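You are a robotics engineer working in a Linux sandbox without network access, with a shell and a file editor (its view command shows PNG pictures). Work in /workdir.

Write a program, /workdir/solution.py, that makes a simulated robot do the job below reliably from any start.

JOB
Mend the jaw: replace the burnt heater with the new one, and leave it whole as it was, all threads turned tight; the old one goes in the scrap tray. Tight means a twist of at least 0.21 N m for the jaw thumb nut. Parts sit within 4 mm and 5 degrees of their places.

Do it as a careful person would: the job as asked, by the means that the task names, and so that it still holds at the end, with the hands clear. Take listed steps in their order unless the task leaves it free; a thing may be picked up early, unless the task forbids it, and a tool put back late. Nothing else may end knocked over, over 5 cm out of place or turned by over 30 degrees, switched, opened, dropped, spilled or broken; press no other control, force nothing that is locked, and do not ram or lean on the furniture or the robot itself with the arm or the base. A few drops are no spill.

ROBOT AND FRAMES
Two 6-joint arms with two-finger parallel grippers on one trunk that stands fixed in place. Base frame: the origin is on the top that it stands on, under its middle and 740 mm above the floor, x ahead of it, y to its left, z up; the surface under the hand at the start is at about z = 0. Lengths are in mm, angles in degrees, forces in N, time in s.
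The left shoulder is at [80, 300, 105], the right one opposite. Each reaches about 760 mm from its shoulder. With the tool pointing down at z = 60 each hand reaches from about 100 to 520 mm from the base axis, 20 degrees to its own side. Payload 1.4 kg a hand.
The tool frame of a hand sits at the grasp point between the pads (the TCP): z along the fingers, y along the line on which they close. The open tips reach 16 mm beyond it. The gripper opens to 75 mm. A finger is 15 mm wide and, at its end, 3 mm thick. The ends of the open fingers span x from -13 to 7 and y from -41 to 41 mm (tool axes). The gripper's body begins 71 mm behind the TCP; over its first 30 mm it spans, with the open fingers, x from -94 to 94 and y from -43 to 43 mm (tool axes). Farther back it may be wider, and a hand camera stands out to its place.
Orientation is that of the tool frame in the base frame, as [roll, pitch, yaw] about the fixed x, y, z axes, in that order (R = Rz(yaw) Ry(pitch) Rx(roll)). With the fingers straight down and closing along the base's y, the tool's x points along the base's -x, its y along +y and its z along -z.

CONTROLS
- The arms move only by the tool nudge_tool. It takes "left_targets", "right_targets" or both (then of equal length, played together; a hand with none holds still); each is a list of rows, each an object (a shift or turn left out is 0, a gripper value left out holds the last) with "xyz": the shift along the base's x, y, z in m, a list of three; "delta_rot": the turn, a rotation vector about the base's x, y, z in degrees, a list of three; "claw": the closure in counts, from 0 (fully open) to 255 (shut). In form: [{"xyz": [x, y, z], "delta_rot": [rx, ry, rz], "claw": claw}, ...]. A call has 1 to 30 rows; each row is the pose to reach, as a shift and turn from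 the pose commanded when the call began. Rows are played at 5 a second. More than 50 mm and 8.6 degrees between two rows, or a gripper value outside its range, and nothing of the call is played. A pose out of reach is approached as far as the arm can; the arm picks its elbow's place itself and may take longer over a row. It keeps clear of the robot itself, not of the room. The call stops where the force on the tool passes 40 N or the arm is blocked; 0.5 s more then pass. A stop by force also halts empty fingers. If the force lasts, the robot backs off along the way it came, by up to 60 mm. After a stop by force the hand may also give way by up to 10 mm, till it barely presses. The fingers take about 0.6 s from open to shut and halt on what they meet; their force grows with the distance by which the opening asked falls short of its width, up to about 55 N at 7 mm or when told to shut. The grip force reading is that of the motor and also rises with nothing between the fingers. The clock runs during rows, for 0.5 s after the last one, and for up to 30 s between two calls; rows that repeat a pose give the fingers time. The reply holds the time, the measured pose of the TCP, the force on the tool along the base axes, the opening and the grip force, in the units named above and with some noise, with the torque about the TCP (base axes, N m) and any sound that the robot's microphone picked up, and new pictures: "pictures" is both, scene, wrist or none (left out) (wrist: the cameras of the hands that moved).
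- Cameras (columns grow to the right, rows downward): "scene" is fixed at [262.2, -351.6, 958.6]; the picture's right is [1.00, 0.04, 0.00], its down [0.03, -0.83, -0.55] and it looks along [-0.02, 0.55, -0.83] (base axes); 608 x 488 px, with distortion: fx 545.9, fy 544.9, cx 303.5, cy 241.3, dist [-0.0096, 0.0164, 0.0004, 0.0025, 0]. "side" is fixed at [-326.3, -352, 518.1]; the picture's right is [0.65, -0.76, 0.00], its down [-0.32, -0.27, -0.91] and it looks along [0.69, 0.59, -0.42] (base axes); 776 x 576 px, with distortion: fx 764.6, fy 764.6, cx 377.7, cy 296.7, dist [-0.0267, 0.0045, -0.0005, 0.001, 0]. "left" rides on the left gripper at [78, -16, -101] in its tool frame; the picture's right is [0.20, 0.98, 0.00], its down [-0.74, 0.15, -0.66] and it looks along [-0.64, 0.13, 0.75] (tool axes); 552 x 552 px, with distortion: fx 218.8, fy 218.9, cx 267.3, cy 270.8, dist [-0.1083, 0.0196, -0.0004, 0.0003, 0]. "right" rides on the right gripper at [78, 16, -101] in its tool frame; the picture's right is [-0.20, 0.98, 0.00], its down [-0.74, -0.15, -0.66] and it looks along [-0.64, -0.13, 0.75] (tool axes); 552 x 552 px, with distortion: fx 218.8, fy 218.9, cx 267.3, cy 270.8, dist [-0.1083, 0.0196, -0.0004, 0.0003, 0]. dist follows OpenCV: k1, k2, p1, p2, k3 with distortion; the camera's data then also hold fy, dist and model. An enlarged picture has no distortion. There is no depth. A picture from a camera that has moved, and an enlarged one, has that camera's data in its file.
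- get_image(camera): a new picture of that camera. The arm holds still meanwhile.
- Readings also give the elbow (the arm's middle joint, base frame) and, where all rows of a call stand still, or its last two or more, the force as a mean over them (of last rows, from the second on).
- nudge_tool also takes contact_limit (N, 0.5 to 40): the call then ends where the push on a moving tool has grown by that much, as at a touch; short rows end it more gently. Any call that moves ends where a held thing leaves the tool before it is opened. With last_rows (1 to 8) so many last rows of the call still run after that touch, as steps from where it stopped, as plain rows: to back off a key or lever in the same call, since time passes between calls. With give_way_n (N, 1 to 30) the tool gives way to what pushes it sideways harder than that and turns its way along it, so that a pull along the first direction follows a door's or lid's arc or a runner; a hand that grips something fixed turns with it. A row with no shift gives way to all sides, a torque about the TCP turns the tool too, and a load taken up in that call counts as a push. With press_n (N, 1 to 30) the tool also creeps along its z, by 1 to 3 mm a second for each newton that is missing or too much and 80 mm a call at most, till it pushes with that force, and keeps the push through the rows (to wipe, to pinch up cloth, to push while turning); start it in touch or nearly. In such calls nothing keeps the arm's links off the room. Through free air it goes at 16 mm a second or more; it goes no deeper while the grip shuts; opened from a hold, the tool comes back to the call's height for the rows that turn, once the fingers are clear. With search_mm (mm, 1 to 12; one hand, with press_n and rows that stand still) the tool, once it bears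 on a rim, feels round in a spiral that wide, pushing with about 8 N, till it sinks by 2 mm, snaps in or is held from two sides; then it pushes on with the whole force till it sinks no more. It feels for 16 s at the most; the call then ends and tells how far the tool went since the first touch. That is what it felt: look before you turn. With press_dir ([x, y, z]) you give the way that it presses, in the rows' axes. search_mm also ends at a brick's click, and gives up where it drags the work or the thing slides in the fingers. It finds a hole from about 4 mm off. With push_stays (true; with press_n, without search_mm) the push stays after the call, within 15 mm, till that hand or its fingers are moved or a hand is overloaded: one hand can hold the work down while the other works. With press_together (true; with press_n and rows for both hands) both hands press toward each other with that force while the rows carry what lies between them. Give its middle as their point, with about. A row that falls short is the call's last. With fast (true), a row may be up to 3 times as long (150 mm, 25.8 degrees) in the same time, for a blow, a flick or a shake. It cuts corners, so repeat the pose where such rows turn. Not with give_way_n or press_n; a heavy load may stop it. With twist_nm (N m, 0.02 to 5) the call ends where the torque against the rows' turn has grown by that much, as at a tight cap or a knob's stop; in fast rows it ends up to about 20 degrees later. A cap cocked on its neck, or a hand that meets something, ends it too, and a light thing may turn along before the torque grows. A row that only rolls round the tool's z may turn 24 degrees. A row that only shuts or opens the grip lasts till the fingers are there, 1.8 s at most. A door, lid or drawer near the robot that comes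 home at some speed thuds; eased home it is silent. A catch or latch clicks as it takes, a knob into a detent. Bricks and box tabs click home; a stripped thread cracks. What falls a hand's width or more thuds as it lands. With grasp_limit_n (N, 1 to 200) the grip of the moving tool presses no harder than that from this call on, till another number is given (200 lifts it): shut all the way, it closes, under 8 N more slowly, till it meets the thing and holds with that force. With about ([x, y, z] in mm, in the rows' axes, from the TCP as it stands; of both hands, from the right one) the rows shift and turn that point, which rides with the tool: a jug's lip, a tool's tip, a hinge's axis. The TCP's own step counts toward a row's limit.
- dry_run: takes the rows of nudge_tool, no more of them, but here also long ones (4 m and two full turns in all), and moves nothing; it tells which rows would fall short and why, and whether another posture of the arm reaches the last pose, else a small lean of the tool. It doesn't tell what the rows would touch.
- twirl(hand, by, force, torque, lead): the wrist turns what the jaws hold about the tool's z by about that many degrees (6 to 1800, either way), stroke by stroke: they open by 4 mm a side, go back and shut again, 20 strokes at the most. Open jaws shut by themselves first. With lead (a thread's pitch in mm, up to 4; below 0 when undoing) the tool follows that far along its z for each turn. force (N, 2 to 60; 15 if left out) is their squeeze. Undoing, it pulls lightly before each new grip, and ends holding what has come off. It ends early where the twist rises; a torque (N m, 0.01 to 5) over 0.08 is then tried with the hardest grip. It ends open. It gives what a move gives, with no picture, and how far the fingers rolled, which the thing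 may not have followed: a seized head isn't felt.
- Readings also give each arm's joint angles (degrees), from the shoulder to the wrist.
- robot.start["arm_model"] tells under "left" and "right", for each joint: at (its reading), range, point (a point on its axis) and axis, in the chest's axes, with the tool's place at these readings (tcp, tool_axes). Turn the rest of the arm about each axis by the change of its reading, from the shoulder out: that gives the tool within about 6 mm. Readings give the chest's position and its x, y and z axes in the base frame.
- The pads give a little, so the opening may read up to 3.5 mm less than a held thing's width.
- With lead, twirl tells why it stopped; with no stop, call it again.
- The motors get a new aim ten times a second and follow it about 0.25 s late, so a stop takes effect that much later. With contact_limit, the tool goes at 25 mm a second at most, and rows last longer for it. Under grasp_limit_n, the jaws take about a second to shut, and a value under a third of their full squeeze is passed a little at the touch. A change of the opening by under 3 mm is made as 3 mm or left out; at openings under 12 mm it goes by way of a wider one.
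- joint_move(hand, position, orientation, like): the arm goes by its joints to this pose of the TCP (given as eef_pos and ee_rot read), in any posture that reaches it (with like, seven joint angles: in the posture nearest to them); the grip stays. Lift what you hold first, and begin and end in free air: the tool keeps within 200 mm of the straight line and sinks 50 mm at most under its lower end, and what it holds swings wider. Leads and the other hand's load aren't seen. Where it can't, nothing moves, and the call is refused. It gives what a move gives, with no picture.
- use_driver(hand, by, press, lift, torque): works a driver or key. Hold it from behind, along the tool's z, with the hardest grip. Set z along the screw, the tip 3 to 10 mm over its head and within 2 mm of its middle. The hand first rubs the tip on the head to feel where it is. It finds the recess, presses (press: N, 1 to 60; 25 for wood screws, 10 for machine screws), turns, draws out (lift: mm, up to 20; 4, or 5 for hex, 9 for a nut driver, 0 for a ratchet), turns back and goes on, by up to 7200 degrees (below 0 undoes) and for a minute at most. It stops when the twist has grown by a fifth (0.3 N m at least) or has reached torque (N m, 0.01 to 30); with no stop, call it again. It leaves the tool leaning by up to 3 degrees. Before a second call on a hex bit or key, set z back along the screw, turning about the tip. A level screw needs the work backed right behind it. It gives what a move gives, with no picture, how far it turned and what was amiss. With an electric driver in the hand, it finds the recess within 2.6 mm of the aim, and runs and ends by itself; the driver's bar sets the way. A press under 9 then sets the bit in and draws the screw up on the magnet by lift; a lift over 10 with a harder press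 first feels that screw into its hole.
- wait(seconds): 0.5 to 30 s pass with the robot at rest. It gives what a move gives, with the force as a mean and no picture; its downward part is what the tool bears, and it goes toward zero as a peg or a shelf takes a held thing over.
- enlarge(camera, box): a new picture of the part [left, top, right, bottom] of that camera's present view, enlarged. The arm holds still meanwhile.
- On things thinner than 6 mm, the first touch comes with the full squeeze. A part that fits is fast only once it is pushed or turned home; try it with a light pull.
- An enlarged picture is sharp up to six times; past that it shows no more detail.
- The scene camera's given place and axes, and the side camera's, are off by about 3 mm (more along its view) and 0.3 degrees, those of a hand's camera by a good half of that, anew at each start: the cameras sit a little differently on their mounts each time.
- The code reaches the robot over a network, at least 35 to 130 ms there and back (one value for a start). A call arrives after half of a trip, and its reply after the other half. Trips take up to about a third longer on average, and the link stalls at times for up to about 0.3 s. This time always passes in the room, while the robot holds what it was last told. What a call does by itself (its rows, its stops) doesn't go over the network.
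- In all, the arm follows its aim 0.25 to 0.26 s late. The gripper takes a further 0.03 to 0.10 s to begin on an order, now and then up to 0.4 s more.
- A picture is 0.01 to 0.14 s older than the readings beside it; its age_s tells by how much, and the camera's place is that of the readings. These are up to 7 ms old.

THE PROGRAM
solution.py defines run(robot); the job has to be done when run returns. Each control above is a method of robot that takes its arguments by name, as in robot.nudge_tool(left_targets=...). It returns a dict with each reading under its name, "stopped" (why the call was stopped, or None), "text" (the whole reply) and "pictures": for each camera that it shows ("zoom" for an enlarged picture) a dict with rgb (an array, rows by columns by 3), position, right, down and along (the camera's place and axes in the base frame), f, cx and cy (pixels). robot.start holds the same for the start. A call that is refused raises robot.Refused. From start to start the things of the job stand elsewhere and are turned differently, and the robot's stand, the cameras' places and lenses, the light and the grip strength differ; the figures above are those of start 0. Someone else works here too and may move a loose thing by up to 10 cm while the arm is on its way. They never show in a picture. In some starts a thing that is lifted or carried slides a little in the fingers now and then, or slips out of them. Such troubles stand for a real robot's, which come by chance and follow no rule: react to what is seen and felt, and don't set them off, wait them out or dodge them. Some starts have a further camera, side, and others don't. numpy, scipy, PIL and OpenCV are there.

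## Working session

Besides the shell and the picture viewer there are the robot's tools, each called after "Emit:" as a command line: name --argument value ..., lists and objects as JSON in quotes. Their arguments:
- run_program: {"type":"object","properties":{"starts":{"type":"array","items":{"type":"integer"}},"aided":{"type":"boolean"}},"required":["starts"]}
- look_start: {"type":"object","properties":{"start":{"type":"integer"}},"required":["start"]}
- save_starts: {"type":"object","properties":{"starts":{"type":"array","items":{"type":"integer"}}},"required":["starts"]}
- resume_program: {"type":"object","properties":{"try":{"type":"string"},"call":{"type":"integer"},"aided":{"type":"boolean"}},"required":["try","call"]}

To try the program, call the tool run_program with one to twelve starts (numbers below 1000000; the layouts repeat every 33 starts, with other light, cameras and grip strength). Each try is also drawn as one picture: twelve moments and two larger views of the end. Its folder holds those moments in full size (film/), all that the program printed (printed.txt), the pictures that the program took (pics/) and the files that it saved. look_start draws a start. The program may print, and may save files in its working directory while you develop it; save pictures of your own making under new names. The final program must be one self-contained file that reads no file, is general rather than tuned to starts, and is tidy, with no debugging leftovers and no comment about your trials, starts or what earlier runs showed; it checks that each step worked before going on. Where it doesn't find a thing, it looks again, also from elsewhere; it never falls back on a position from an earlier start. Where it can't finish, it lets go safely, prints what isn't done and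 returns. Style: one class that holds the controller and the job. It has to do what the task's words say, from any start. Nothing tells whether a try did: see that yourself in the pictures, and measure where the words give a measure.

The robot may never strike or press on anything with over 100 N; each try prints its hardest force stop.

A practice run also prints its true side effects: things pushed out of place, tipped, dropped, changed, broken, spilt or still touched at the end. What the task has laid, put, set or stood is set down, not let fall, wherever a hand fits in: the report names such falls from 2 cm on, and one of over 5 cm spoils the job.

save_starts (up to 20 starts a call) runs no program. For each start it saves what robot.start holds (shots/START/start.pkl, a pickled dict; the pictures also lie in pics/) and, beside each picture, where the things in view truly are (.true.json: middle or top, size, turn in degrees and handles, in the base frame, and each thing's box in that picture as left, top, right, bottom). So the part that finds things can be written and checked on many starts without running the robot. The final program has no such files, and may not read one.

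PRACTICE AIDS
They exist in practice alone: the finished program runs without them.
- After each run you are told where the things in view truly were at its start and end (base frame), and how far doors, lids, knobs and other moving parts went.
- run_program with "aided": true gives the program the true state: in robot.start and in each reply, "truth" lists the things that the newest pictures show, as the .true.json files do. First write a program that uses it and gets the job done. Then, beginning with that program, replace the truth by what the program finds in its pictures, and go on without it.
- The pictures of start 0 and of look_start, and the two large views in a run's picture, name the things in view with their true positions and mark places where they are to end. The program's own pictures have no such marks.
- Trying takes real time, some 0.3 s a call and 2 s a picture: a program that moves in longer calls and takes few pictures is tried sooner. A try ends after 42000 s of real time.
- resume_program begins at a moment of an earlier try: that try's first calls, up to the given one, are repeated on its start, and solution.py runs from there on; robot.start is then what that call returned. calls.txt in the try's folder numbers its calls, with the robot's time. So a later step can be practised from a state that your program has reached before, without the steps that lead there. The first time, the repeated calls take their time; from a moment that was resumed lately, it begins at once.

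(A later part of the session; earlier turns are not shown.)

```bash
cd /workdir && cat src/6_job.py
```

```text
# ------------------------------------------------------------------------------------------------ the job

HANDS = ('left', 'right')
STROKE = 210  # how far the wrist turns a nut in one grip
LOOSE = 7  # how high over its seat a nut stands on the tip of its stud
TIGHT = 0.3  # the twist in N m that counts as tight, with room for the wrist's own friction


def grasps(points, yaws, leans, rolls=(0,)):
    """Poses of the hand in a part's axes, each with a cost for tilting and for being off the first point and yaw."""
    return [((math.dist(point, points[0]) + abs(lean)) / 8 + abs(roll) / 3 + (yaw != yaws[0]) / 2,
             pose(point, (roll, 0, 0)) @ hand_pose((0, 0, 0), yaw, lean))
            for point, yaw, lean, roll in itertools.product(points, yaws, leans, rolls)]


# How a loose part is handled: its width, the opening of the fingers, their squeeze, how far it may shift and turn
# between them, the grasps to choose from, and the costs of the yaws at which it is set down in front of the jaw.
Grip = namedtuple('Grip', 'width opening squeeze play grasps yaws')
NUT_GRIP = Grip(27.4, 42, 55, (12, 12, 12, 2, 2, 0.01),
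                grasps([(0, 0, 21)], range(0, 360, 30), (0, 36, -36, 72, -72, 108, -108, 144, -144)), {0: 0})
HEATER_GRIP = Grip(12.2, 28, 50, (12, 0.3, 0.03, 0.01, 0.3, 0.2),
                   grasps(lattice(sorted(range(-46, 60, 15), key=abs), (0,), 0), (0, 180), (0, 10, 20, 30, -20)),
                   {0: 0, 70: 7, -70: 7, 180: 15})
BAR_GRIP = Grip(13.5, 34, 50, (12, 0.3, 3, 0.1, 2, 0.2),
                grasps([(0, 0, 22.5)], (180, 0), (0, 10, 20, 30, -20), (0, 12, -12, 24, -24)),
                {90: 0, -90: 0, 0: 8, 180: 8})
GRIPS = {'bar': BAR_GRIP, 'burnt heater': HEATER_GRIP, 'new heater': HEATER_GRIP, **dict.fromkeys(STUDS, NUT_GRIP)}


class JawMender:
    """Controls the arm and does the job. A step that has to be begun anew raises InterruptedError."""

    def __init__(self, robot):
        self.robot, self.readings = robot, robot.start
        self.lenses = {name: picture_of(data, camera_of(data)) for name, data in robot.start['pictures'].items()}
        self.mounts = {hand: inv(reading_of(robot.start, hand)) @ self.lenses[hand].pose for hand in HANDS}
        self.mishaps = InterruptedError, robot.Refused
        self.hand = self.arm = self.reading = None
        self.eye = np.eye(4)
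        self.errors, self.doubt = np.zeros(len(ERROR_SPREAD)), np.diag(ERROR_SPREAD ** 2)
        self.places = {}
        self.leads = {}  # for a part that is sought: where it was lost, and then the sightings that led to nothing
        self.held = self.in_hand = None

    # ---------------------------------------------------------------- where the hand is

    def note(self, readings):
        self.readings, self.reading = readings, reading_of(readings, self.hand)

    def opening(self):
        return self.readings[f'{self.hand}_gripper_width']

    def terms(self):
        return error_terms(self.arm, np.array(self.readings[f'{self.hand}_joint angles'])[self.arm.used])

    def tool(self):
        """The true pose of the hand, as far as it is known."""
        return stepped(self.reading, self.terms() @ self.errors)

    def aim(self, target):
        """The reading at which the hand truly is at the target, and the joints' margin there."""
        reading = stepped(target, -self.terms() @ self.errors)
        angles, margin = inverse(self.arm, reading)
        return stepped(target, -error_terms(self.arm, angles) @ self.errors), margin

    def doubt_at(self, T):
        """By about how many mm the hand's place may be misjudged at this pose."""
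        terms = error_terms(self.arm, inverse(self.arm, T)[0])[:3, :-6]
        return math.sqrt(np.trace(terms @ self.doubt[:-6, :-6] @ terms.T))

    def place_of(self, name):
        return self.tool() @ self.in_hand if name == self.held else self.places[name]

    def things(self, *but):
        """All that stands about, as one shape."""
        return union(TRUNK, *(placed(KINDS[name].shape, T) for name, T in self.places.items() if name not in but))

    def body(self):
        """The hand with what it holds, in the tool's axes."""
        load = placed(KINDS[self.held].shape, self.in_hand) if self.held else NOTHING
        return union(hand_shape(self.opening()), CAMERA, load)

    # ---------------------------------------------------------------- moving

    def send(self, steps, claw=None, **options):
        """Plays shifts and turns counted from the present pose; tells whether the call was stopped."""
        rows = [{'xyz': list(step[:3] / 1000), 'delta_rot': list(step[3:])} for step in steps]
        if claw is not None:
            rows[0]['claw'] = round(255 * (1 - claw / 75))
        self.note(self.robot.nudge_tool(**{f'{self.hand}_targets': rows}, **options))
        if self.held and claw is None and self.opening() < GRIPS[self.held].width - 6:
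            name, last, self.held = self.held, self.place_of(self.held), None
            seat = self.seat_near(name, last, 7)
            self.places[name] = levelled(last, KINDS[name].ways[0][2, 3]) if seat is None else seat
            raise InterruptedError(f'the {name} slipped from the fingers')
        return bool(self.readings['stopped'])

    def follow(self, waypoints, mm=30, **options):
        """Moves through true poses in rows of so many mm; tells whether the arm was stopped on the way."""
        waypoints = [self.tool(), *waypoints]
        path = [T for ends in zip(waypoints, waypoints[1:]) for T in between(self.arm, *ends, mm, 7.5)]
        for first in range(0, len(path), 30):
            rows = path[first:first + 30]
            stopped = self.send([gap(self.reading, self.aim(T)[0]) for T in rows], **options)
            if stopped or norm(gap(self.tool(), rows[-1])[:3]) > 30:
                return True
        return False

    def settle(self, target, within=0.9):
        """Moves straight to a pose nearby and takes out what the soft joints leave over."""
        for _ in range(3):
            if norm(gap(self.tool(), target)) < within:
                break
            if self.follow([target], mm=12):
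                raise InterruptedError('the hand met something')

    def leant(self, T):
        """This pose, with the fingers leaning outward by as much as the wrist needs to get there."""
        axis = pose(turn=outward(self.arm, T) * UP)[:3, 1]
        poses = (stepped(T, np.r_[0, 0, 0, -lean * axis]) for lean in range(0, 46, 3))
        return next((U for U in poses if self.aim(U)[1] > 1), T)

    def clear_height(self, T, body, things):
        """How high the hand has to be over this pose for it and its load to have room."""
        room = (8 if self.held else 13) + min(1.5 * self.doubt_at(T), 20)
        for _ in range(16):
            shape = placed(body, self.leant(T))
            missing = room - min(clearance(shape, things, room), shape.edges[:, 2].min())
            if missing < 1:
                break
            T = raised(T, min(missing + 1, 10))
        return T[2, 3]

    def travel(self, target):
        """Goes to a pose, clear of the things. A load is carried slowly, and no higher than it has to be."""
        start, body, things = self.tool(), self.body(), self.things('leaflet')
        level = (min if self.held else max)(start[2, 3], target[2, 3])
        way = [start, *between(self.arm, start, target, 12 if self.held else 25, 12)]
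        heights = [self.clear_height(raised(T, level - T[2, 3]), body, things) for T in way]
        heights[0], heights[-1] = max(heights[0], start[2, 3]), max(heights[-1], target[2, 3])
        way = [self.leant(raised(T, height - T[2, 3])) for T, height in zip(way, maximum_filter1d(heights, 3))]
        if self.follow([*way, target], 8 if self.held else 30):
            raise InterruptedError('the arm was stopped on its way')
        self.settle(target, within=2)

    def rise(self, by):
        self.follow([self.leant(backed(self.tool(), by))], mm=6)

    def lower(self, target, beyond):
        """Feels its way down to a pose and so much beyond it; tells how far above the pose it came to rest."""
        limit = 6
        for _ in range(3):
            stopped = self.follow([raised(target, -beyond)], mm=2, contact_limit=limit)
            short = self.tool()[2, 3] - target[2, 3]
            if short < (2.5 if stopped else 1.5) or (stopped and limit > 6):
                break
            limit = 10 if stopped else limit
        return short

    def roll(self, by, rise=0, rate=22, **options):
        """Turns the hand about the upright through its fingers; tells whether it was stopped."""
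        start, axis = self.tool(), -self.reading[:3, 2]
        origin = self.aim(start)[0]
        for count in range(math.ceil(abs(by) / rate), 31):
            steps = np.outer(np.arange(count + 1) / count, (0, 0, rise, 0, 0, by))
            shifts = np.array([gap(origin, self.aim(stepped(start, step))[0])[:3] for step in steps])
            if np.linalg.norm(np.diff(shifts, axis=0), axis=1).max() < 1.9:  # more, and a row is not a pure roll
                break
        return self.send(np.c_[shifts, np.outer(steps[:, 5], axis)][1:], **options)

    def open(self, width):
        if self.held:
            self.places[self.held], self.held = self.place_of(self.held), None
        self.send([np.zeros(6)], claw=width)

    def shut(self, name, squeeze=None):
        """Shuts the fingers on a part and checks by their opening that they have it."""
        grip = GRIPS[name]
        self.send([np.zeros(6)], claw=0, grasp_limit_n=squeeze or grip.squeeze)
        if abs(self.opening() - grip.width) > 3:
            raise InterruptedError(f'the fingers missed the {name}')
        self.leads.pop(name, None)
        self.held, self.in_hand = name, centred(inv(self.tool()) @ self.places.pop(name))

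    # ---------------------------------------------------------------- looking

    def shoot(self, camera, part=None):
        if camera == self.hand:
            self.note(self.robot.wait(seconds=0.5))
        reply = self.robot.enlarge(camera=camera, box=part) if part else self.robot.get_image(camera=camera)
        data = reply['pictures']['zoom' if part else camera]
        return picture_of(data, self.tool() @ self.eye @ self.mounts[camera] if camera == self.hand else camera_of(data))

    def zoom(self, camera, shape, T, slack):
        """An enlarged picture of a shape, or None where it would be out of view."""
        lens = self.lenses[camera]
        if camera == self.hand:
            lens.pose = self.tool() @ self.eye @ self.mounts[camera]
        part = zoom_box(lens, shape, T, slack)
        return part and self.shoot(camera, part)

    def in_the_way(self, *but):
        """All that may hide the named things from a camera."""
        if not self.hand:
            return self.things(*but)
        load = placed(KINDS[self.held].shape, self.in_hand) if self.held not in (None, *but) else NOTHING
        return union(self.things(*but), placed(union(hand_shape(self.opening()), load), self.tool()))

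    def calibrate_eye(self):
        """Measures where the hand's camera truly sits, from where it sees the open fingers."""
        fingers = hand_shape(self.opening())
        picture = self.zoom(self.hand, edges_of(fingers), self.tool(), 6)
        fit = fit_shape(picture, fingers, self.tool(), 7, (5, 5, 5, 0.2, 0.2, 0.2))
        if fit.support > 0.6:
            self.eye = inv(fit.pose) @ self.tool() @ self.eye
        return fit.support > 0.6

    def take_fix(self, slack=6, parts=('bar',)):
        """Learns from a picture of the jaw where the hand truly is; tells whether the jaw was made out."""
        jaw = self.places['jaw']
        parts = [name for name in parts if self.is_home(name)]
        landmark = union(JAW.shape, *(placed(KINDS[name].shape, inv(jaw) @ self.places[name]) for name in parts))
        picture = self.zoom(self.hand, landmark, jaw, slack + 4)
        if not picture:
            return False
        spread = np.r_[[slack] * 3, [1 + slack / 6] * 3]
        fit = fit_shape(picture, landmark, jaw, slack, spread, self.in_the_way('jaw', *parts))
        if fit.support < 0.5 or fit.length < 200:
            return False
        tool, terms = self.tool(), self.terms()
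        lever = np.kron(np.eye(2), jaw[:3, :3])
        lever[:3, 3:] = np.radians(np.cross(jaw[:3, :3].T, tool[:3, 3] - apply(jaw, middle_of(landmark)))).T
        noise = lever @ np.linalg.inv(fit.firm) @ lever.T + np.diag([0.1] * 3 + [0.04] * 3) ** 2
        seen = gap(tool, jaw @ inv(fit.pose) @ tool) + self.errors[-6:]
        self.errors[-6:] = self.doubt[-6:] = self.doubt[:, -6:] = 0
        self.doubt[-6:, -6:] = np.diag(ERROR_SPREAD[-6:] ** 2)
        gain = self.doubt @ terms.T @ np.linalg.inv(terms @ self.doubt @ terms.T + noise)
        self.errors += gain @ seen
        self.doubt -= gain @ terms @ self.doubt
        return True

    def measure(self, name, slack=5):
        """Measures a thing near the place where it is thought to be; tells whether it is there."""
        kind, place, others = KINDS[name], self.place_of(name), self.in_the_way(name)
        picture = self.zoom(self.hand, kind.shape, place, slack + 3)
        if not picture:
            return False
        if name == self.held:
            frame, spread = place, np.minimum(GRIPS[name].play, slack)
        else:
            tilt = 2 if kind is NUT else 0.2 + slant(place[:3, 2]) / 6
            depth = slack / 2 if place[2, 3] > 35 else (self.doubt_at(place) + tilt) / 2
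            frame, spread = levelled(place, place[2, 3]), np.array([slack, slack, depth, tilt, tilt, 5])
            if kind.shape is HEATER:  # it is round, and too thin for its depth to be seen
                spread[2:4] = 0.02
        fit = fit_lying(picture, kind.shape, frame, [inv(frame) @ place], slack, spread, others)
        if not convincing(picture, kind, fit, others, 0.15):
            return False
        if name == self.held:
            self.in_hand = inv(self.tool()) @ fit.pose
        else:
            self.places[name] = fit.pose
        return True

    def sightings(self, name, kind, camera, middle, reach):
        """Poses of a thing, in whichever way it lies, that a camera shows round middle, each with how sure it is."""
        others, centre = self.in_the_way(name), middle_of(kind.shape)
        twins = [apply(T, centre) for other, T in self.places.items() if other != name and KINDS[other] is kind]
        vain = [apply(T, centre) for T in self.leads.get(name, [])[1:]]
        doubt = self.doubt_at(self.tool()) if camera == self.hand else 0
        for score, place in scan(self.shoot(camera), kind, self.things(name, 'leaflet'), middle, reach):
            picture = score > 0.25 and self.zoom(camera, placed(kind.shape, kind.ways[0]), place, 30)
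            for guess in ([place, levelled(place)] if place[2, 3] else [place]) if picture else []:
                tilt = 0.4 + doubt / 8 + min(guess[2, 3], 6)
< truncated lines 275-414 >
... InterruptedError(f'the fingers met something above the {name}')
        self.shut(name)
        self.rise(16)

    def hold_over(self, goal, height, within):
        """Brings the held part over its goal, by what the camera sees of both."""
        for _ in range(4):
            self.settle(raised(goal, height) @ inv(self.in_hand), within * 0.7)
            if self.near_jaw(self.tool()):
                self.take_fix()
            if not self.measure(self.held):
                self.measure(self.held, 12)
            if norm(gap(self.place_of(self.held), raised(goal, height))[[0, 1, 5]]) < within:
                break

    def carry_over(self, goal, height):
        """Carries the held part over its goal. The bar crosses the jaw's edge lengthwise, so it cannot tip over it."""
        jaw, tool = self.places['jaw'], self.tool()
        if self.held == 'bar' and self.near_jaw(tool, 45) != self.near_jaw(goal, 45):
            turn = wrap(bearing(jaw[:, 1]) - bearing(tool[:, 1]) + 90)
            self.travel(stepped(tool, np.r_[jaw[:3, 3] + 114 * UP - tool[:3, 3], 0, 0, turn]))
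        self.travel(self.leant(raised(goal, height) @ inv(self.in_hand)))
        self.hold_over(goal, height, 3)

    def insert(self, goal, height):
        """Lowers the held part into a close fit from so high above it, and checks by touch that it got there."""
        self.carry_over(goal, height + 12)
        for _ in range(2):
            self.hold_over(goal, height, 1.2)
            if self.lower(goal @ inv(self.in_hand), 4) < 3.5:
                return
            self.rise(6)
        raise InterruptedError(f'the {self.held} did not go down')

    def let_go(self):
        """Opens the fingers, takes them off the part and looks where it lies."""
        name = self.held
        self.open(GRIPS[name].opening)
        self.rise(30)
        if self.near_jaw(self.tool()):
            self.take_fix(parts=())
        if not self.measure(name, 8):
            raise InterruptedError(f'the {name} is not where it was put')

    def set_down(self, goal, height):
        """Lowers the held part from so high above its goal till it is borne, and lets go."""
        self.carry_over(goal, height)
        if self.lower(goal @ inv(self.in_hand), 15) > 15:
            self.rise(height)
            raise InterruptedError(f'the {self.held} did not go down')
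        self.let_go()

    def free_places(self, name):
        """Other poses on the table in front of the jaw in which a part has room, each with its cost."""
        kind, jaw, here = KINDS[name], self.places['jaw'], self.place_of(name)
        things = union(self.things(name), placed(kind.shape, levelled(here)))
        if name in STUDS and self.is_home('bar'):
            things = union(things, placed(BAR.shape, jaw @ pose((0, -140, 0), 90 * UP)))
        places = []
        for yaw, cost in GRIPS[name].yaws.items():
            found = []
            for x, y in itertools.product(range(-240, 241, 30), range(-90, -200, -25)):
                place = jaw @ pose((x, y, 0), yaw * UP) @ kind.ways[0]
                room = clearance(placed(kind.shape, place), things, 35)
                if room > 22 and norm((place[:3, 3] - self.arm.points[0])[:2]) > 150:
                    found.append((cost + norm((place - here)[:2, 3]) / 25 + (35 - room) / 10, place))
            places += sorted(found, key=itemgetter(0))[:30 // len(GRIPS[name].yaws)]
        return places

    def park(self, name):
        """Sets a part down on the table. A nut that cannot be stood up at once is laid so that it can be next time."""
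        goals = self.free_places(name)
        if name != self.held:
            self.pick(name, () if name in STUDS else goals)
        if name in STUDS:
            ways = [(0, pose(turn=yaw * UP)) for yaw in range(0, 360, 30)] + [
                (abs(tilt) / 3, pose(turn=yaw * UP) @ grounded(NUT_SHAPE, (0, tilt, 0)))
                for tilt in (ON_SIDE, -ON_SIDE, TOPPLING, -TOPPLING) for yaw in (-90, 90)]
            goals = [(cost + more, pose(place[:3, 3], outward(self.arm, place) * UP) @ way)
                     for cost, place in goals for more, way in ways]
        self.set_down(self.best_of(goals), 20)

    def fetch(self, name, goals=()):
        """Takes a part up squarely; one that lies askew is first set down on the table."""
        for _ in range(4):
            level = slant(self.places[name][:3, 2]) < 8
            self.pick(name, goals if level else ())
            if level and (name not in STUDS or slant(-self.in_hand[:3, 2]) < 8):
                return
            self.park(name)
        raise InterruptedError(f'the {name} cannot be taken squarely')

    def facing(self, goal, yaw):
        """The goal of a held nut, turned about its axis so that the hand faces so far from straight outward."""
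        now = heading(self.arm, self.tool()) - bearing(self.place_of(self.held)[:, 0])
        return pose(goal[:3, 3], (outward(self.arm, goal) + yaw - now) * UP)

    # ---------------------------------------------------------------- the threads

    def nut_height(self, name):
        return (self.place_of(name) - self.home(name))[2, 3]

    def over_nut(self, name, yaw):
        """The hand's pose on a nut that is on its stud, facing so far from straight outward."""
        home = self.home(name)
        return hand_pose(home[:3, 3] + (self.nut_height(name) + 19) * UP, outward(self.arm, home) + yaw)

    def straddle(self, name, yaw):
        """Puts the open fingers round a nut on its stud; tells how high over its seat the nut stands."""
        self.open(GRIPS[name].opening)
        if norm(gap(self.tool(), self.over_nut(name, yaw))[:3]) > 8:
            self.travel(self.leant(raised(self.over_nut(name, yaw), 32)))
            self.take_fix(10)
            self.settle(raised(self.over_nut(name, yaw), 20), within=1.5)
        else:
            if self.doubt_at(self.tool()) > 0.6:
                self.take_fix()
            self.roll(heading(self.arm, self.over_nut(name, yaw)) - heading(self.arm, self.tool()))
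        self.settle(self.over_nut(name, yaw), within=1.8)
        self.take_fix()
        if not self.measure(name) or not self.is_seated(name):
            raise InterruptedError(f'the {name} is not on its stud')
        self.places[name] = raised(self.home(name), self.nut_height(name))
        return self.nut_height(name)

    def unscrew(self, name):
        """Turns a nut until a light pull lifts it off its stud; ends holding it."""
        for _ in range(25):
            height = self.straddle(name, -STROKE / 2)
            self.shut(name, None if height > 1 else 200)
            self.roll(STROKE, rise=PITCH * STROKE / 360)
            if height > LOOSE - 2:
                before = self.tool()
                self.follow([raised(before, 9)], mm=1.5, contact_limit=9)
                if self.measure(name, 8) and self.nut_height(name) > height + 5:
                    return
                self.follow([before])
        raise RuntimeError(f'the {name} does not come off')

    def tighten(self, name):
        """Turns a nut that is nearly down until the pads slip on it; tells whether that took a twist to spare."""
        self.shut(name)
        self.roll(30 - STROKE, rise=-0.7, rate=9, twist_nm=0.2)
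        twists = []
        for _ in range(6):
            self.roll(-4)
            twists.append(self.readings[f'{self.hand}_torque'][2])
            if len(twists) > 1 and not 0.12 < np.mean(twists[-2:]) < 0.55:
                break
        print(f'{name}: twist {np.mean(twists[-4:]):.2f} N m')
        return np.mean(twists[-4:]) > TIGHT

    # ---------------------------------------------------------------- the steps

    def use(self, hand):
        self.hand, self.arm = hand, arm_of(self.robot.start, hand)
        self.note(self.robot.wait(seconds=0.5))

    def survey(self):
        """Finds the jaw, takes the arm nearest to it, and finds the new heater and the tray."""
        for hand in HANDS:
            self.use(hand)
            start = self.tool()
            around = [hand_pose(start[:3, 3] + 110 * UP, yaw, 20) for yaw in (0, -50, 50)]
            found = self.find('jaw', CLOSED_JAW, (300, 0), 520, [None, *around], sure=0)
            if norm(gap(self.tool(), start)) > 5:
                self.travel(start)
            if found:
                break
        else:
            raise RuntimeError('the jaw was not found')
        self.places['jaw'] = jaw = levelled(self.places['jaw'])
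        self.places.update({name: self.home(name) for name in ('bar', 'burnt heater', *STUDS)})
        self.use(min(HANDS, key=lambda hand: norm(arm_of(self.robot.start, hand).points[0] - jaw[:3, 3])))
        calibrated = self.calibrate_eye()
        for lookout in self.lookouts(((0, -15, 0), (-40, -50, 30), (40, -50, -30))):
            self.travel(self.leant(raised(lookout, -20)))
            calibrated = calibrated or self.calibrate_eye()
            if calibrated and self.take_fix(30, parts=('bar', 'burnt heater', *STUDS)):
                break
        else:
            raise RuntimeError('the jaw cannot be made out from the hand')
        self.find_leaflet()
        self.find_big('rest', FULL_REST)
        self.places['new heater'] = self.places['rest'] @ ON_REST
        self.find_big('tray', TRAY)

    def take_off(self, name):
        """Takes a nut or the bar off the jaw and sets it down in front of it."""
        if name in STUDS and self.is_seated(name):
            self.unscrew(name)
        part, jaw = placed(KINDS[name].shape, self.place_of(name)), placed(CLOSED_JAW.shape, self.places['jaw'])
        if name == self.held or clearance(part, jaw) < 8:
            self.park(name)

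    def in_tray(self, name):
        ends = apply(inv(self.places['tray']) @ self.places[name], [(-55, 0, 0), (105, 0, 0)])
        return (np.abs(ends) < (106, 56, 28)).all()

    def tray_places(self):
        return [(0, self.places['tray'] @ pose(turn=yaw * UP) @ pose((-25, 0, 14.5))) for yaw in (0, 180)]

    def scrap(self, name):
        if self.in_tray(name):
            return
        self.fetch(name, self.tray_places())
        self.travel(self.leant(raised(self.best_of(self.tray_places()), 50) @ inv(self.in_hand)))
        if not self.measure('tray', 25):
            self.find_big('tray', TRAY)
        self.set_down(self.best_of(self.tray_places()), 39)
        self.measure('tray', 8)
        if not self.in_tray(name):
            raise InterruptedError(f'the {name} does not lie in the tray')

    def lay_in(self, name):
        """Lays the heater in the groove a little short of its end, and slides it home."""
        home = self.home(name)
        self.fetch(name, [(0, home)])
        self.insert(self.best_of([(0, home)]) @ pose((4.5, 0, 0)), 12)
        self.follow([pose(home[:3, :3] @ (-9, 0, 0.7)) @ self.tool()], mm=1.5, contact_limit=8)
        self.in_hand = inv(self.tool()) @ home
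        self.let_go()
        if not self.is_home(name, mm=2.5):
            raise InterruptedError(f'the {name} does not lie in its groove')

    def close(self, name):
        """Lowers the bar over its studs onto the heater."""
        self.fetch(name, [(0, self.home(name))])
        self.insert(self.best_of([(0, self.home(name))]), 27)
        self.let_go()
        if not self.is_home(name, mm=2.5):
            raise InterruptedError(f'the {name} does not sit on the jaw')

    def screw_on(self, name):
        """Starts a nut on its stud under a light push, runs it down with a light grip and tightens it."""
        if not self.is_seated(name):
            self.fetch(name)
            self.insert(self.facing(raised(self.home(name), LOOSE), STROKE / 2), 7)
            self.roll(-STROKE, rise=-3)
        heights = []
        for _ in range(25):
            heights.append(self.straddle(name, STROKE / 2))
            stalled = len(heights) > 4 and heights[-1] > heights[-5] - 1
            if heights[-1] < (2.5 if stalled else 1):
                if self.tighten(name):
                    return
            elif stalled:
                self.unscrew(name)
                raise InterruptedError(f'the {name} does not run down its thread')
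            else:
                self.shut(name, 20)
                self.roll(-STROKE, rise=-1.5)
        raise RuntimeError(f'the {name} does not get tight')

    def is_carrying(self):
        """Whether the hand holds a part that is clear of its seat in the jaw."""
        return self.held and norm(gap(self.home(self.held), self.place_of(self.held))[:3]) > LOOSE + 1

    def recover(self, name, tries):
        """After a mishap, sets the part down if it is still carried, or else gets clear and finds it again."""
        if self.is_carrying():
            self.park(name)
        else:
            self.open(GRIPS[name].opening)
            self.rise(25)
            self.seek(name, tries)

    def persist(self, step, name):
        """Does a step with a part, and begins it anew after each mishap."""
        for tries in range(10):
            try:
                if tries:
                    self.recover(name, tries)
                return step(name)
            except self.mishaps as mishap:
                print(mishap)
        raise RuntimeError(f'too many mishaps with the {name}')

    def withdraw(self):
        self.open(NUT_GRIP.opening)
        self.rise(45)
        self.travel(self.leant(self.lookouts([(0, -60, 0)])[0]))
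        self.take_fix(parts=())
        for name in ('bar', *STUDS):
            if not self.measure(name) or not self.is_home(name, mm=4, degrees=6):
                raise RuntimeError(f'the {name} is not in its place')

    def give_up(self):
        """Sets down what is carried, in a free place or else right there, and takes the open hand away."""
        with contextlib.suppress(*self.mishaps):
            if self.is_carrying():
                self.park(self.held)
        with contextlib.suppress(*self.mishaps):
            if self.is_carrying():
                self.lower(raised(self.tool(), -self.place_of(self.held)[2, 3]), 15)
            self.open(max(self.opening(), NUT_GRIP.opening))
            self.rise(50)

    def mend(self):
        """Does the steps in their order; where one fails, it tells what is left undone."""
        steps = [*((self.take_off, name) for name in (*STUDS, 'bar')), (self.scrap, 'burnt heater'),
                 (self.lay_in, 'new heater'), (self.close, 'bar'), *((self.screw_on, name) for name in STUDS)]
        try:
            self.survey()
            while steps:
                self.persist(*steps[0])
                del steps[0]
            self.withdraw()
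            print('The jaw is mended.')
        except (RuntimeError, *self.mishaps) as reason:
            print(f'The jaw is not mended: {reason}.')
            for step, name in steps:
                print(f"Not done: {step.__name__.replace('_', ' ')} ({name})")
            self.give_up()


def run(robot):
    JawMender(robot).mend()
```

```bash
cd /workdir && sed -n 266,420p src/6_job.py
```

```text
        """Poses of a thing, in whichever way it lies, that a camera shows round middle, each with how sure it is."""
        others, centre = self.in_the_way(name), middle_of(kind.shape)
        twins = [apply(T, centre) for other, T in self.places.items() if other != name and KINDS[other] is kind]
        vain = [apply(T, centre) for T in self.leads.get(name, [])[1:]]
        doubt = self.doubt_at(self.tool()) if camera == self.hand else 0
        for score, place in scan(self.shoot(camera), kind, self.things(name, 'leaflet'), middle, reach):
            picture = score > 0.25 and self.zoom(camera, placed(kind.shape, kind.ways[0]), place, 30)
            for guess in ([place, levelled(place)] if place[2, 3] else [place]) if picture else []:
                tilt = 0.4 + doubt / 8 + min(guess[2, 3], 6)
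                spread = 22, 22, 1 + doubt / 2 + guess[2, 3] / 8, tilt, tilt, 12
                fit = fit_lying(picture, kind.shape, guess, kind.ways, 22, spread, others)
                at = apply(fit.pose, centre)
                alone = all(math.dist(twin, at) > 22 for twin in twins)
                if alone and fit.support > kind.faint + 0.07 and convincing(picture, kind, fit, others, 0.4):
                    doubts = (sum(math.dist(lead, at) < 20 for lead in vain) / 10 + slant(guess[:3, 2]) / 300
                              + (1 - in_sight(picture, kind.shape, fit.pose, others)) / 4)
                    yield fit.support - kind.faint + score / 3 - doubts, fit.pose

    def find(self, name, kind, middle, reach, lookouts, sure=0.43):
        """Looks for a thing from one look-out after another, ever less choosy; tells whether it was seen."""
        fixed, found = [camera for camera in self.lenses if camera not in HANDS], [(-math.inf, None)]
        for lookout in lookouts:
            if lookout is not None:
                self.travel(self.leant(lookout))
                if 'jaw' in self.places:
                    self.take_fix(12, parts=())
            for sighting in itertools.chain(*(self.sightings(name, kind, camera, middle, reach)
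                                              for camera in (fixed if lookout is None else [self.hand, *fixed]))):
                found.append(sighting)
                if sighting[0] > max(sure, 0.43):
                    break
            if max(found, key=itemgetter(0))[0] > sure:
                break
            sure -= 0.04
        if found[1:]:
            self.places[name] = max(found, key=itemgetter(0))[1]
        return bool(found[1:])

    def lookouts(self, spots):
        """Poses for the hand's camera over these places, given in the jaw's axes, each with a turn of the hand."""
        points = [(apply(self.places['jaw'], (x, y, 150)), yaw) for x, y, yaw in spots]
        return [hand_pose(point, bearing(point - self.arm.points[0]) + yaw) for point, yaw in points]

    def find_big(self, name, kind):
        spots = ((0, 0), (-120, 25), (120, -25), (-220, 60), (220, -60), (0, 90), (0, -90))
        if not self.find(name, kind, (300, 0), 520, [None, *self.lookouts((x, -90, yaw) for x, yaw in spots)]):
            raise RuntimeError(f'the {name} was not found')
        self.places[name] = levelled(self.places[name])

    def find_leaflet(self):
        """Takes the leaflet to stand where the table that shows behind the jaw ends."""
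        picture, jaw, ys = self.shoot(self.hand), self.places['jaw'], np.arange(80, 220, 4)
        pixels = project(picture, apply(jaw, lattice(range(-120, 121, 15), ys, 0))).reshape(-1, len(ys), 2)
        ends = (ys * (sample(colours_of(picture)['table'], pixels) > 0.5)).max(axis=1, initial=ys[0])
        self.places['leaflet'] = jaw @ pose((0, np.quantile(ends, 0.25), 0))

    def seek(self, name, tries):
        """Finds a loose part again round the place where it was lost; each try begins at another look-out."""
        self.leads.setdefault(name, []).append(self.places[name])
        last = self.leads[name][0]
        if tries % 3 and self.is_seated(name) and self.measure(name, 8):
            return
        x, y, _ = apply(inv(self.places['jaw']), last[:3, 3])
        spots = np.roll([(0, -20, 0), (0, -20, 70), (0, -20, -70), (-110, -60, 30), (110, -60, -30)], -(tries // 3), 0)
        lookouts = self.lookouts((x + dx, np.clip(y + dy, -150, -20), yaw) for dx, dy, yaw in spots)
        if not self.find(name, KINDS[name], last[:3, 3], 320, lookouts):
            raise RuntimeError(f'the {name} is lost')
        if name == 'bar' and self.places[name][:3, 0] @ last[:3, 0] < 0:  # it looks the same from both ends
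            self.places[name] = self.places[name] @ pose(turn=180 * UP)

    # ---------------------------------------------------------------- picking up and putting down

    def home(self, name):
        """The pose of a part in the whole jaw."""
        return self.places['jaw'] @ pose((*STUDS[name], NUT_Z) if name in STUDS
                                         else BAR_Z * UP if name == 'bar' else GROOVE_Z * UP)

    def is_home(self, name, mm=3, degrees=3):
        if name not in self.places:
            return False
        home, place = self.home(name), self.places[name]
        axis = 2 if name in STUDS else 0
        return norm(gap(home, place)[:3]) < mm and slant(home[:3, axis], place[:3, axis]) < degrees

    def seat_near(self, name, T, mm):
        """The seat of a part in the jaw or on the rest, if this pose is right over it; else None."""
        seats = self.home(name), self.places['rest'] @ ON_REST
        return next((seat for seat in seats if norm((seat - T)[:2, 3]) < mm), None)

    def is_seated(self, name):
        place = self.place_of(name)
        seat = self.seat_near(name, place, 3 if name in STUDS else 8)
        return name != self.held and seat is not None and -4 < (place - seat)[2, 3] < 11 and slant(place[:3, 2]) < 12

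    def awkwardness(self, name, T):
        """How tight it is for the arm and the open hand at this pose and a little above it; inf if it can't be done."""
        margin = min(self.aim(T)[1], self.aim(raised(T, 30))[1]) if slant(-T[:3, 2]) < 43 else 0
        if margin < 2:
            return math.inf
        room = clearance(placed(union(hand_shape(GRIPS[name].opening), CAMERA), T), self.things(name), 15)
        return math.inf if room < 0 else max(0, 15 - margin) / 2 + (15 - room) / 2 + 20 * abs(T[2, 1])

    def choose_goal(self, name, grasp, goals):
        """The cost and the pose of the goal that suits the arm best with a part in this grasp."""
        start = heading(self.arm, self.place_of(name) @ grasp)
        return cheapest(goals, lambda goal: self.awkwardness(name, goal @ grasp)
                        + abs(heading(self.arm, goal @ grasp) - start) / 60)

    def choose_grasp(self, name, goals):
        """The grasp, in the part's axes, that suits its present place and, if possible, one of the goals."""
        def cost_of(grasp):
            cost = self.awkwardness(name, self.places[name] @ grasp)
            return cost + (min(self.choose_goal(name, grasp, goals)[0], 50) if goals and cost < math.inf else 0)

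        grasp = cheapest(GRIPS[name].grasps, cost_of)[1]
        if grasp is None:
            raise InterruptedError(f'the {name} lies where the hand cannot take it')
        return grasp

    def best_of(self, goals):
        """The goal to which the held part is brought."""
        goal = self.choose_goal(self.held, inv(self.in_hand), goals)[1]
        if goal is None:
            raise InterruptedError(f'the {self.held} cannot be put down in this grasp')
        return goal

    def near_jaw(self, T, mm=90):
        return norm((T - self.places['jaw'])[:2, 3]) < mm

    def pick(self, name, goals=()):
        """Takes a part up, in a grasp that suits its goals."""
        grasp = self.choose_grasp(name, goals)
        self.open(GRIPS[name].opening)
        self.travel(self.leant(backed(self.places[name] @ grasp, 40)))
        seated = self.is_seated(name)
        for slack, height in ((15, 18), (4, 12)):
            if self.near_jaw(self.tool()):
                self.take_fix()
            elif seated and self.measure('rest', slack + 8):
                self.places[name] = self.places['rest'] @ ON_REST
            if not self.measure(name, slack):
                raise InterruptedError(f'the {name} is not where it was')
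            target = self.places[name] @ grasp
            self.settle(backed(target, height), within=1.2)
        if KINDS[name].shape is HEATER and not seated:  # its height has to be felt
            self.places[name] = raised(self.places[name], self.lower(raised(target, -2), 12))
            self.rise(2)
        elif self.lower(target, 0) > 4:
            raise InterruptedError(f'the fingers met something above the {name}')
        self.shut(name)
        self.rise(16)

    def hold_over(self, goal, height, within):
        """Brings the held part over its goal, by what the camera sees of both."""
        for _ in range(4):
```

```bash
cd /workdir && cat mk dev/harness.py dev/s_all.py dev/s_drop.py dev/s_loop.py dev/ed.py dev/t_grasp.py dev/brief.sh dev/lib.py dev/fits.py; ls dev runs | head -150
```

```text
#!/usr/bin/env python3
"""mk final | mk SCRIPT [RUN STEP [LAST]]"""
import sys,glob,pickle,base64,zlib,os
class Refused(Exception): pass
src=''.join(open(f).read() for f in sorted(glob.glob('/workdir/src/[1-9]_*.py')))
a=sys.argv[1:]
if a[0]!='final':
    state=None; calls=0; first=0; last=int(a[3]) if len(a)>3 else 99
    if len(a)>1 and a[1]!='-':
        d=glob.glob(f'/workdir/runs/{a[1]}*')[0]; first=a[2]
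        calls,st=pickle.load(open(f'{d}/ckpt_{first}.pkl','rb')); st.pop('mishaps',0); state=base64.b64encode(zlib.compress(pickle.dumps(st))).decode()
        print('resume',d[9:],'call',calls); first=int(first) if first.isdigit() else 0
    traced='calibrate_eye choose_grasp best_of travel pick set_down insert let_go hold_over lower straddle unscrew find seek tighten park fetch recover find_leaflet give_up'.split()
    src+=f'\n\nSTATE={state!r}\nCALLS0={calls}\nFIRST,LAST={first},{last}\nTRACED={traced}\n'+open('/workdir/dev/harness.py').read()+open(f'/workdir/dev/s_{a[0]}.py').read()
open('/workdir/solution.py','w').write(src); compile(src,'solution.py','exec'); os.system('date')


# ================================================================ development harness (not in the final program)
import base64, pickle, time, traceback, zlib
np.set_printoptions(precision=2, suppress=True, linewidth=250)
FITS = []
_fit_shape = fit_shape
def fit_shape(picture, shape, guess, slack, spread, others=NOTHING):
    fit = _fit_shape(picture, shape, guess, slack, spread, others)
    p = {k: v for k, v in vars(picture).items() if k not in ('rgb', 'tones')}
    FITS.append(dict(jpg=cv2.imencode('.jpg', picture.rgb, [1, 93])[1], p=p, shape=(shape.edges.astype(np.float32), shape.solids), guess=guess, slack=slack, spread=spread, others=[(a.astype(np.float32), b, c) for a, b, c in others.solids], fit=tuple(fit), tag=DEV.tag))
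    DEV.last = f'[fit {len(FITS)-1} sup {fit.support:.2f} len {fit.length:.0f} d {gap(guess, fit.pose)}]'
    return fit
_convincing = convincing
def convincing(picture, kind, fit, others, share):
    points = apply(fit.pose, kind.shape.edges[::4, :3])
    shows = inside(picture, project(picture, points)) & ~hidden_by(others, points, picture.pose[:3, 3])
    v = _convincing(picture, kind, fit, others, share)
    DEV.last += f' like {likeness(picture, kind.patches, fit.pose, others):.2f} shows {shows.mean():.2f}'
    if share > 0.3: log('     cand', v, f'fit {len(FITS)-1} sup {fit.support:.2f} len {fit.length:.0f} like {likeness(picture, kind.patches, fit.pose, others):.2f} shows {shows.mean():.2f}', DEV.job.tell(fit.pose, kind))
    return v
_scan = scan
def scan(picture, kind, *a, **k):
    t = time.time()
    for score, place in _scan(picture, kind, *a, **k):
        log(f'    scan {score:.2f}', DEV.job.tell(place @ kind.ways[0], kind), f'fit# {len(FITS)} {time.time()-t:.1f}s'); yield score, place
DEV = SimpleNamespace(tag='', last='', calls=CALLS0, lines=[], pics=0, countdown=None, drop=lambda job: False, truth=None, rng=np.random.default_rng(0))
def log(*a):
    DEV.lines.append(' '.join(str(x) for x in a))
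class Proxy:
    def __init__(s, robot): s._r = robot; s.start = robot.start; s.Refused = robot.Refused
    def __getattr__(s, name):
        def call(**k):
            if name == 'nudge_tool' and DEV.countdown is not None:
                key = DEV.job.hand + '_targets'; rows = k[key]
                if DEV.countdown < len(rows):
                    rows = rows[:DEV.countdown + 2]; rows[DEV.countdown]['claw'] = round(255 * (1 - (DEV.job.opening() + 12) / 75)); DEV.countdown = None
                    s._r.nudge_tool(**{key: rows}); s._r.wait(seconds=1); DEV.calls += 2
                    k = {key: [{'claw': 255}]}
                else: DEV.countdown -= len(rows)
            r = getattr(s._r, name)(**k); DEV.calls += 1; DEV.pics += name in ('enlarge', 'get_image')
            if name == 'get_image':
                log('   picture', k['camera'], DEV.calls)
                if r.get('truth') and 'jaw' in DEV.job.places:
                    things = r['truth']['things'] if isinstance(r['truth'], dict) else r['truth']
                    try: log('    TRUTH', *[f"{t['name'][-9:]} {apply(inv(DEV.job.places['jaw']), t['centre']).round()} y{wrap(t['yaw'] - bearing(DEV.job.places['jaw'][:, 0])):.0f} t{t['tilt']};" for t in things if 'centre' in t and t['name'] != 'leaflet'])
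                    except Exception: log('    TRUTH', str(things)[:600])
            return r
        return call
class Dev(JawMender):
    def J(s, T):
        U = inv(s.places['jaw']) @ T if 'jaw' in s.places else T
        return U
    def tell(s, T, kind):
        U = s.J(T); return f"J{apply(U, middle_of(kind.shape)).round()} yaw {bearing(U[:,0]):.0f} slant {slant(U[:3,2]):.0f}"
    def follow(s, waypoints, mm=30, **o):
        if s.held and mm == 8 and norm(gap(s.tool(), waypoints[-1])[[0, 1, 5]]) > 50 and DEV.drop(s):
            w = [s.tool(), *waypoints]; n = sum(len(between(s.arm, *ends, mm, 7.5)) for ends in zip(w, w[1:]))
            DEV.countdown = int(DEV.rng.integers(0, n - 1)); log('INJECT', s.held, DEV.countdown, 'of', n)
        if mm in (8, 30) and len(waypoints) > 2: log('    way z', np.array([T[2, 3] for T in waypoints]).round().astype(int))
        return super().follow(waypoints, mm, **o)
    def where(s):
        U = s.J(s.tool()); r = s.readings; h = s.hand
        return f"#{DEV.calls} t{r['clock']} J{U[:3,3]} z{U[:2,2]*57.3} yaw {bearing(U[:,1])-90:.1f} F{r[h+'_force']} Tz {r[h+'_torque'][2]} w{s.opening()} g{r[h+'_grasp_force']}"
    def send(s, steps, claw=None, **o):
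        try: return super().send(steps, claw, **o)
        finally:
            note = [l for l in s.readings['text'].split('\n') if not l.startswith(('left_', 'right_', 'chest', 'clock')) and 'joints allow' not in l]
            log('   ', len(steps), 'rows', steps[-1], '' if claw is None else f'claw {claw}', o or '', '->', s.where(), *[n[:200] for n in note])
    def sightings(s, *a):
        for x in super().sightings(*a):
            log(f'     rank {x[0]:.2f}'); yield x
    def take_fix(s, *a, **k):
        before = s.tool(); DEV.tag = 'fix'; DEV.last = ''; ok = super().take_fix(*a, **k)
        log('  fix', ok, DEV.last, 'change', gap(before, s.tool())); return ok
    def measure(s, name, *a, **k):
        DEV.tag = name; DEV.last = ''; ok = super().measure(name, *a, **k)
        log('  measure', name, ok, DEV.last, 'J', gap(np.eye(4), s.J(s.place_of(name))), f'in hand {s.in_hand[:3,3]}' if s.held == name else ''); return ok
def traced(name):
    def method(s, *a, **k):
        t0 = time.time(); log(' >', name, *[x for x in a if isinstance(x, (str, int, float))]); DEV.last = ''; DEV.tag = name
        out = getattr(JawMender, name)(s, *a, **k)
        if name == 'calibrate_eye': log(' <', name, DEV.last, gap(np.eye(4), s.eye))
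        if name == 'find' and out: log(' < found', s.tell(s.places[a[0]], a[1]))
        if name == 'find_leaflet': print('leaflet foot', s.J(s.places['leaflet'])[1, 3])
        if name == 'best_of': log(' < goal', s.tell(out, KINDS[s.held]))
        if name == 'choose_grasp': log(' < grasp', gap(np.eye(4), out), 'lean', slant(-out[:3, 2]), f'{time.time()-t0:.1f}s')
        if name == 'lower': log(' < short', round(out, 2))
        return out
    method.__name__ = name; setattr(Dev, name, method)
for _n in TRACED: hasattr(JawMender, _n) and traced(_n)
_print = print
def print(*a):
    log("PRINT", *a); _print(*a)
def run(robot):
    job = Dev(Proxy(robot)) if STATE is None else Dev.__new__(Dev)
    if STATE is not None:
        vars(job).update(pickle.loads(zlib.decompress(base64.b64decode(STATE)))); job.robot = Proxy(robot); job.mishaps = InterruptedError, robot.Refused; job.readings = job.robot.wait(seconds=0.5); job.reading = reading_of(job.readings, job.hand)
    DEV.job = job
    def checkpoint(k):
        state = {a: b for a, b in vars(job).items() if a not in ('robot', 'readings', 'mishaps') and not callable(b)}
        state['lenses'] = {c: SimpleNamespace(**{a: b for a, b in vars(l).items() if a not in ('rgb', 'tones')}) for c, l in job.lenses.items()}
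        pickle.dump((DEV.calls, state), open(f'ckpt_{k}.pkl', 'wb'))
    t0 = time.time()
    try:
        script(job, checkpoint)
    except BaseException:
        log(traceback.format_exc()); print(traceback.format_exc()[-400:])
    finally:
        open('trace.txt', 'w').write('\n'.join(DEV.lines)); pickle.dump(FITS, open('fits.pkl', 'wb'))
        print('calls', DEV.calls, 'pics', DEV.pics, 'clock', job.readings['clock'], 'real', round(time.time() - t0))
def script(job, checkpoint):
    k = [0]
    def wrap(name):
        inner = getattr(job, name)
        def call(*a):
            if DEV.depth: return inner(*a)
            n = k[0]; k[0] += 1
            if FIRST <= n <= LAST:
                log('==', n, name, *[getattr(x, '__name__', x) for x in a]); DEV.depth = 1
                try: out = inner(*a)
                finally: DEV.depth = 0
                checkpoint(n + 1); return out
        setattr(job, name, call)
    DEV.depth = 0
    for name in ('survey', 'persist', 'withdraw'): wrap(name)
    job.mend()
    print('all done')
def script(job, checkpoint):
    DEV.rng = np.random.default_rng(zlib.crc32(str(job.robot.start['left_force']).encode()) + 1)
    k = [0]; fresh = [True]
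    def drop(job):
        now, fresh[0] = fresh[0], False
        return now
    DEV.drop = drop
    def wrap(name):
        inner = getattr(job, name)
        def call(*a):
            n = k[0]; k[0] += 1
            if FIRST <= n <= LAST:
                log('==', n, name, *[getattr(x, '__name__', x) for x in a]); fresh[0] = True
                try: inner(*a)
                except RuntimeError as e:
                    print('FAILED step', n, e); DEV.countdown = None
                    if n in (0, 3): raise
                    job.open(42); job.rise(30)
                checkpoint(n + 1)
        setattr(job, name, call)
    for name in ('survey', 'persist', 'withdraw'): wrap(name)
    job.mend()
    print('all done')
def script(job, checkpoint):
    """Repeats single carries with a drop injected in each."""
    DEV.rng = np.random.default_rng(zlib.crc32(str(job.robot.start['left_force']).encode()) + 2)
    fresh = [0]
    def drop(job):
        fresh[0] -= 1
        return fresh[0] == 0
    DEV.drop = drop
    n = [0]
    def step(f, name, nth=0):
        n[0] += 1; log('==', n[0], f.__name__, name); fresh[0] = nth; DEV.countdown = None
        job.persist(f, name); checkpoint(n[0] + 1)
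    job.survey()
    step(job.take_off, 'first nut'); step(job.take_off, 'second nut')
    for k in range(7):
        step(job.take_off, 'bar', 1 + (k % 3 > 0))
        step(job.close, 'bar', 1 + (k % 3 == 2))
    print('all done')
def sub(path, old, new, count=1):
    p='/workdir/src/'+path; s=open(p).read()
    assert s.count(old)>=1, ('missing', old[:70])
    assert count!=1 or s.count(old)==1, ('ambiguous', old[:70])
    open(p,'w').write(s.replace(old,new))
def cut(path, start, end, new):
    p='/workdir/src/'+path; s=open(p).read(); a=s.index(start); b=s.index(end,a+1) if end else len(s)
    open(p,'w').write(s[:a]+new+s[b:])
from lib import *
def job_of(run,k):
    calls,st=pickle.load(open(glob.glob(f'/workdir/runs/{run}*/ckpt_{k}.pkl')[0],'rb'))
    j=JawMender.__new__(JawMender); vars(j).update(st)
    angles=inverse(j.arm,j.reading)[0]; full=np.zeros(7); full[j.arm.used]=angles
    j.readings={f'{j.hand}_joint angles':full,f'{j.hand}_gripper_width':34}
    return j
if __name__=='__main__':
    j=job_of('025_start2',4)
    jaw=j.places['jaw']
    j.places['bar']=jaw@pose((-4.54,4.28,54.94),(-10.86,-2.54,-24.58))
    for c,g in BAR_GRIP.grasps:
        T=j.places['bar']@g
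        body=placed(union(hand_shape(34),CAMERA),T)
        print(round(c,1),'slant',round(slant(-T[:3,2])),'margin',round(j.aim(T)[1]),round(j.aim(raised(T,30))[1]),{n:round(clearance(body,placed(KINDS[n].shape,P),15)) for n,P in j.places.items() if n!='bar'}, j.awkwardness('bar',T))
#!/bin/bash
# brief.sh RUN STEP [maxlines] [full]
f=$(ls -d /workdir/runs/$1*|head -1)/trace.txt
awk -v s="$2" '/^== /{on=($2==s)} on' $f | { if [ -z "$4" ]; then awk '/INJECT/{go=1} go' | grep -v "rows \[\|^ > travel\|^ > hold_over\|^ > lower\|  fix True\|^ > choose\|^ > best"; else cat; fi; } | cut -c1-${W:-210} | head -${3:-60}
import sys,pickle,json,glob,os,time
sys.path.insert(0,'/workdir/tools')
from mont import mont
for f in sorted(glob.glob('/workdir/src/[1-9]_*.py')): exec(compile(open(f).read(),f,'exec'))
np.set_printoptions(precision=2,suppress=True,linewidth=200)
def load_pic(png):
    d=json.load(open(png[:-4]+'.json')); d['rgb']=cv2.imread(png)[:,:,::-1].copy(); return picture_of(d,camera_of(d))
def overlay(p,shape,T,others=NOTHING,sc=1,im=None,col=(255,0,255)):
    if im is None: im=cv2.resize(p.rgb[:,:,::-1],None,fx=sc,fy=sc,interpolation=cv2.INTER_CUBIC)
    for u in outline(p,shape,T,others)[1]: cv2.circle(im,tuple(((u+0.5)*sc-0.5).round().astype(int)),2 if sc==2 else 1 if sc>2 else 0,col,-1)
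    return im
def truth(s):
    T={}
    for f in glob.glob(f'/workdir/shots/{s}/pics/*.true.json'):
        for t in json.load(open(f))['things']:
            if 'centre' in t: T[t['name']]=pose((*t['centre'][:2],0),(0,0,t['yaw']))
    return T
STARTS=[s for s in sorted(map(int,os.listdir('/workdir/shots'))) if os.path.exists(f'/workdir/shots/{s}/start.pkl')]
def start_of(s): return pickle.load(open(f'/workdir/shots/{s}/start.pkl','rb'))
class Refused(Exception): pass
import __main__; __main__.Refused=Refused
"""fits.py RUN idx,idx,... [cols w]: overlays of logged fits"""
from lib import *
def load_fits(run): return pickle.load(open(glob.glob(f'/workdir/runs/{run}*/fits.pkl')[0],'rb'))
def unpack(f):
    rgb=cv2.imdecode(f['jpg'],1); p=SimpleNamespace(rgb=rgb,tones=tones_of(rgb),**f['p'])
    return p,Shape(f['shape'][0].astype(float),f['shape'][1]),Shape(NOTHING.edges,[(a.astype(float),b,c) for a,b,c in f['others']])
if __name__=='__main__':
    F=load_fits(sys.argv[1]); ims=[];labs=[]
    for i in map(int,sys.argv[2].split(',')):
        f=F[i]; p,s,o=unpack(f); im=overlay(p,s,f['fit'][0],o,sc=2); px=outline(p,s,f['fit'][0],o)[1]; lo,hi=(np.maximum(px.min(0)-60,0).astype(int)*2,(px.max(0)+60).astype(int)*2) if len(px) else ((0,0),(9999,9999)); im=im[lo[1]:hi[1],lo[0]:hi[0]]; ims.append(im); labs.append(f"{i} {f['tag']} {f['fit'][1]:.2f}")
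    mont(ims,int(sys.argv[3]) if len(sys.argv)>3 else 3,int(sys.argv[4]) if len(sys.argv)>4 else 450,'/workdir/view/m1.png',labs)
dev:
brief.sh
e1.py
e10.py
e11.py
e2.py
e3.py
e4.py
e5.py
e6.py
e7.py
e8.py
e9.py
ed.py
fits.py
harness.py
heights.py
lib.py
s_all.py
s_drop.py
s_loop.py
s_mount.py
s_noise.py
s_nut1.py
s_rollrule.py
s_tight.py
s_wait.py
stats.py
t1.py
t2.py
t3.py
t_grasp.py
t_grasp2.py
t_heater.py
t_home.py
t_leaf.py
t_mem.py
t_mem2.py
t_opt.py
t_rest.py
t_scan.py
t_scan2.py
t_scan3.py
t_scan4.py
t_tray.py

runs:
002_start1
004_start0
005_start1
006_start1
007_start1
008_start1
009_start1
010_start1
011_start1
012_start1
013_start1
014_start1
015_start1
016_start1
017_start1
018_start1
019_start0
019_start2
019_start3
020_start0
020_start2
020_start6
021_start1
022_start10
022_start11
022_start12
022_start13
022_start14
022_start3
022_start4
022_start5
022_start6
022_start7
022_start8
022_start9
023_start12
023_start14
023_start15
023_start17
023_start18
023_start19
023_start20
023_start21
023_start22
023_start23
023_start4
023_start9
024_start0
024_start11
024_start5
025_start0
025_start1
025_start11
025_start2
025_start4
025_start5
026_start24
026_start25
026_start26
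026_start27
026_start28
026_start29
026_start30
026_start31
026_start32
026_start33
026_start34
026_start35
027_start27
027_start28
027_start29
027_start30
027_start31
027_start32
027_start33
027_start35
027_start36
027_start37
027_start38
027_start39
```

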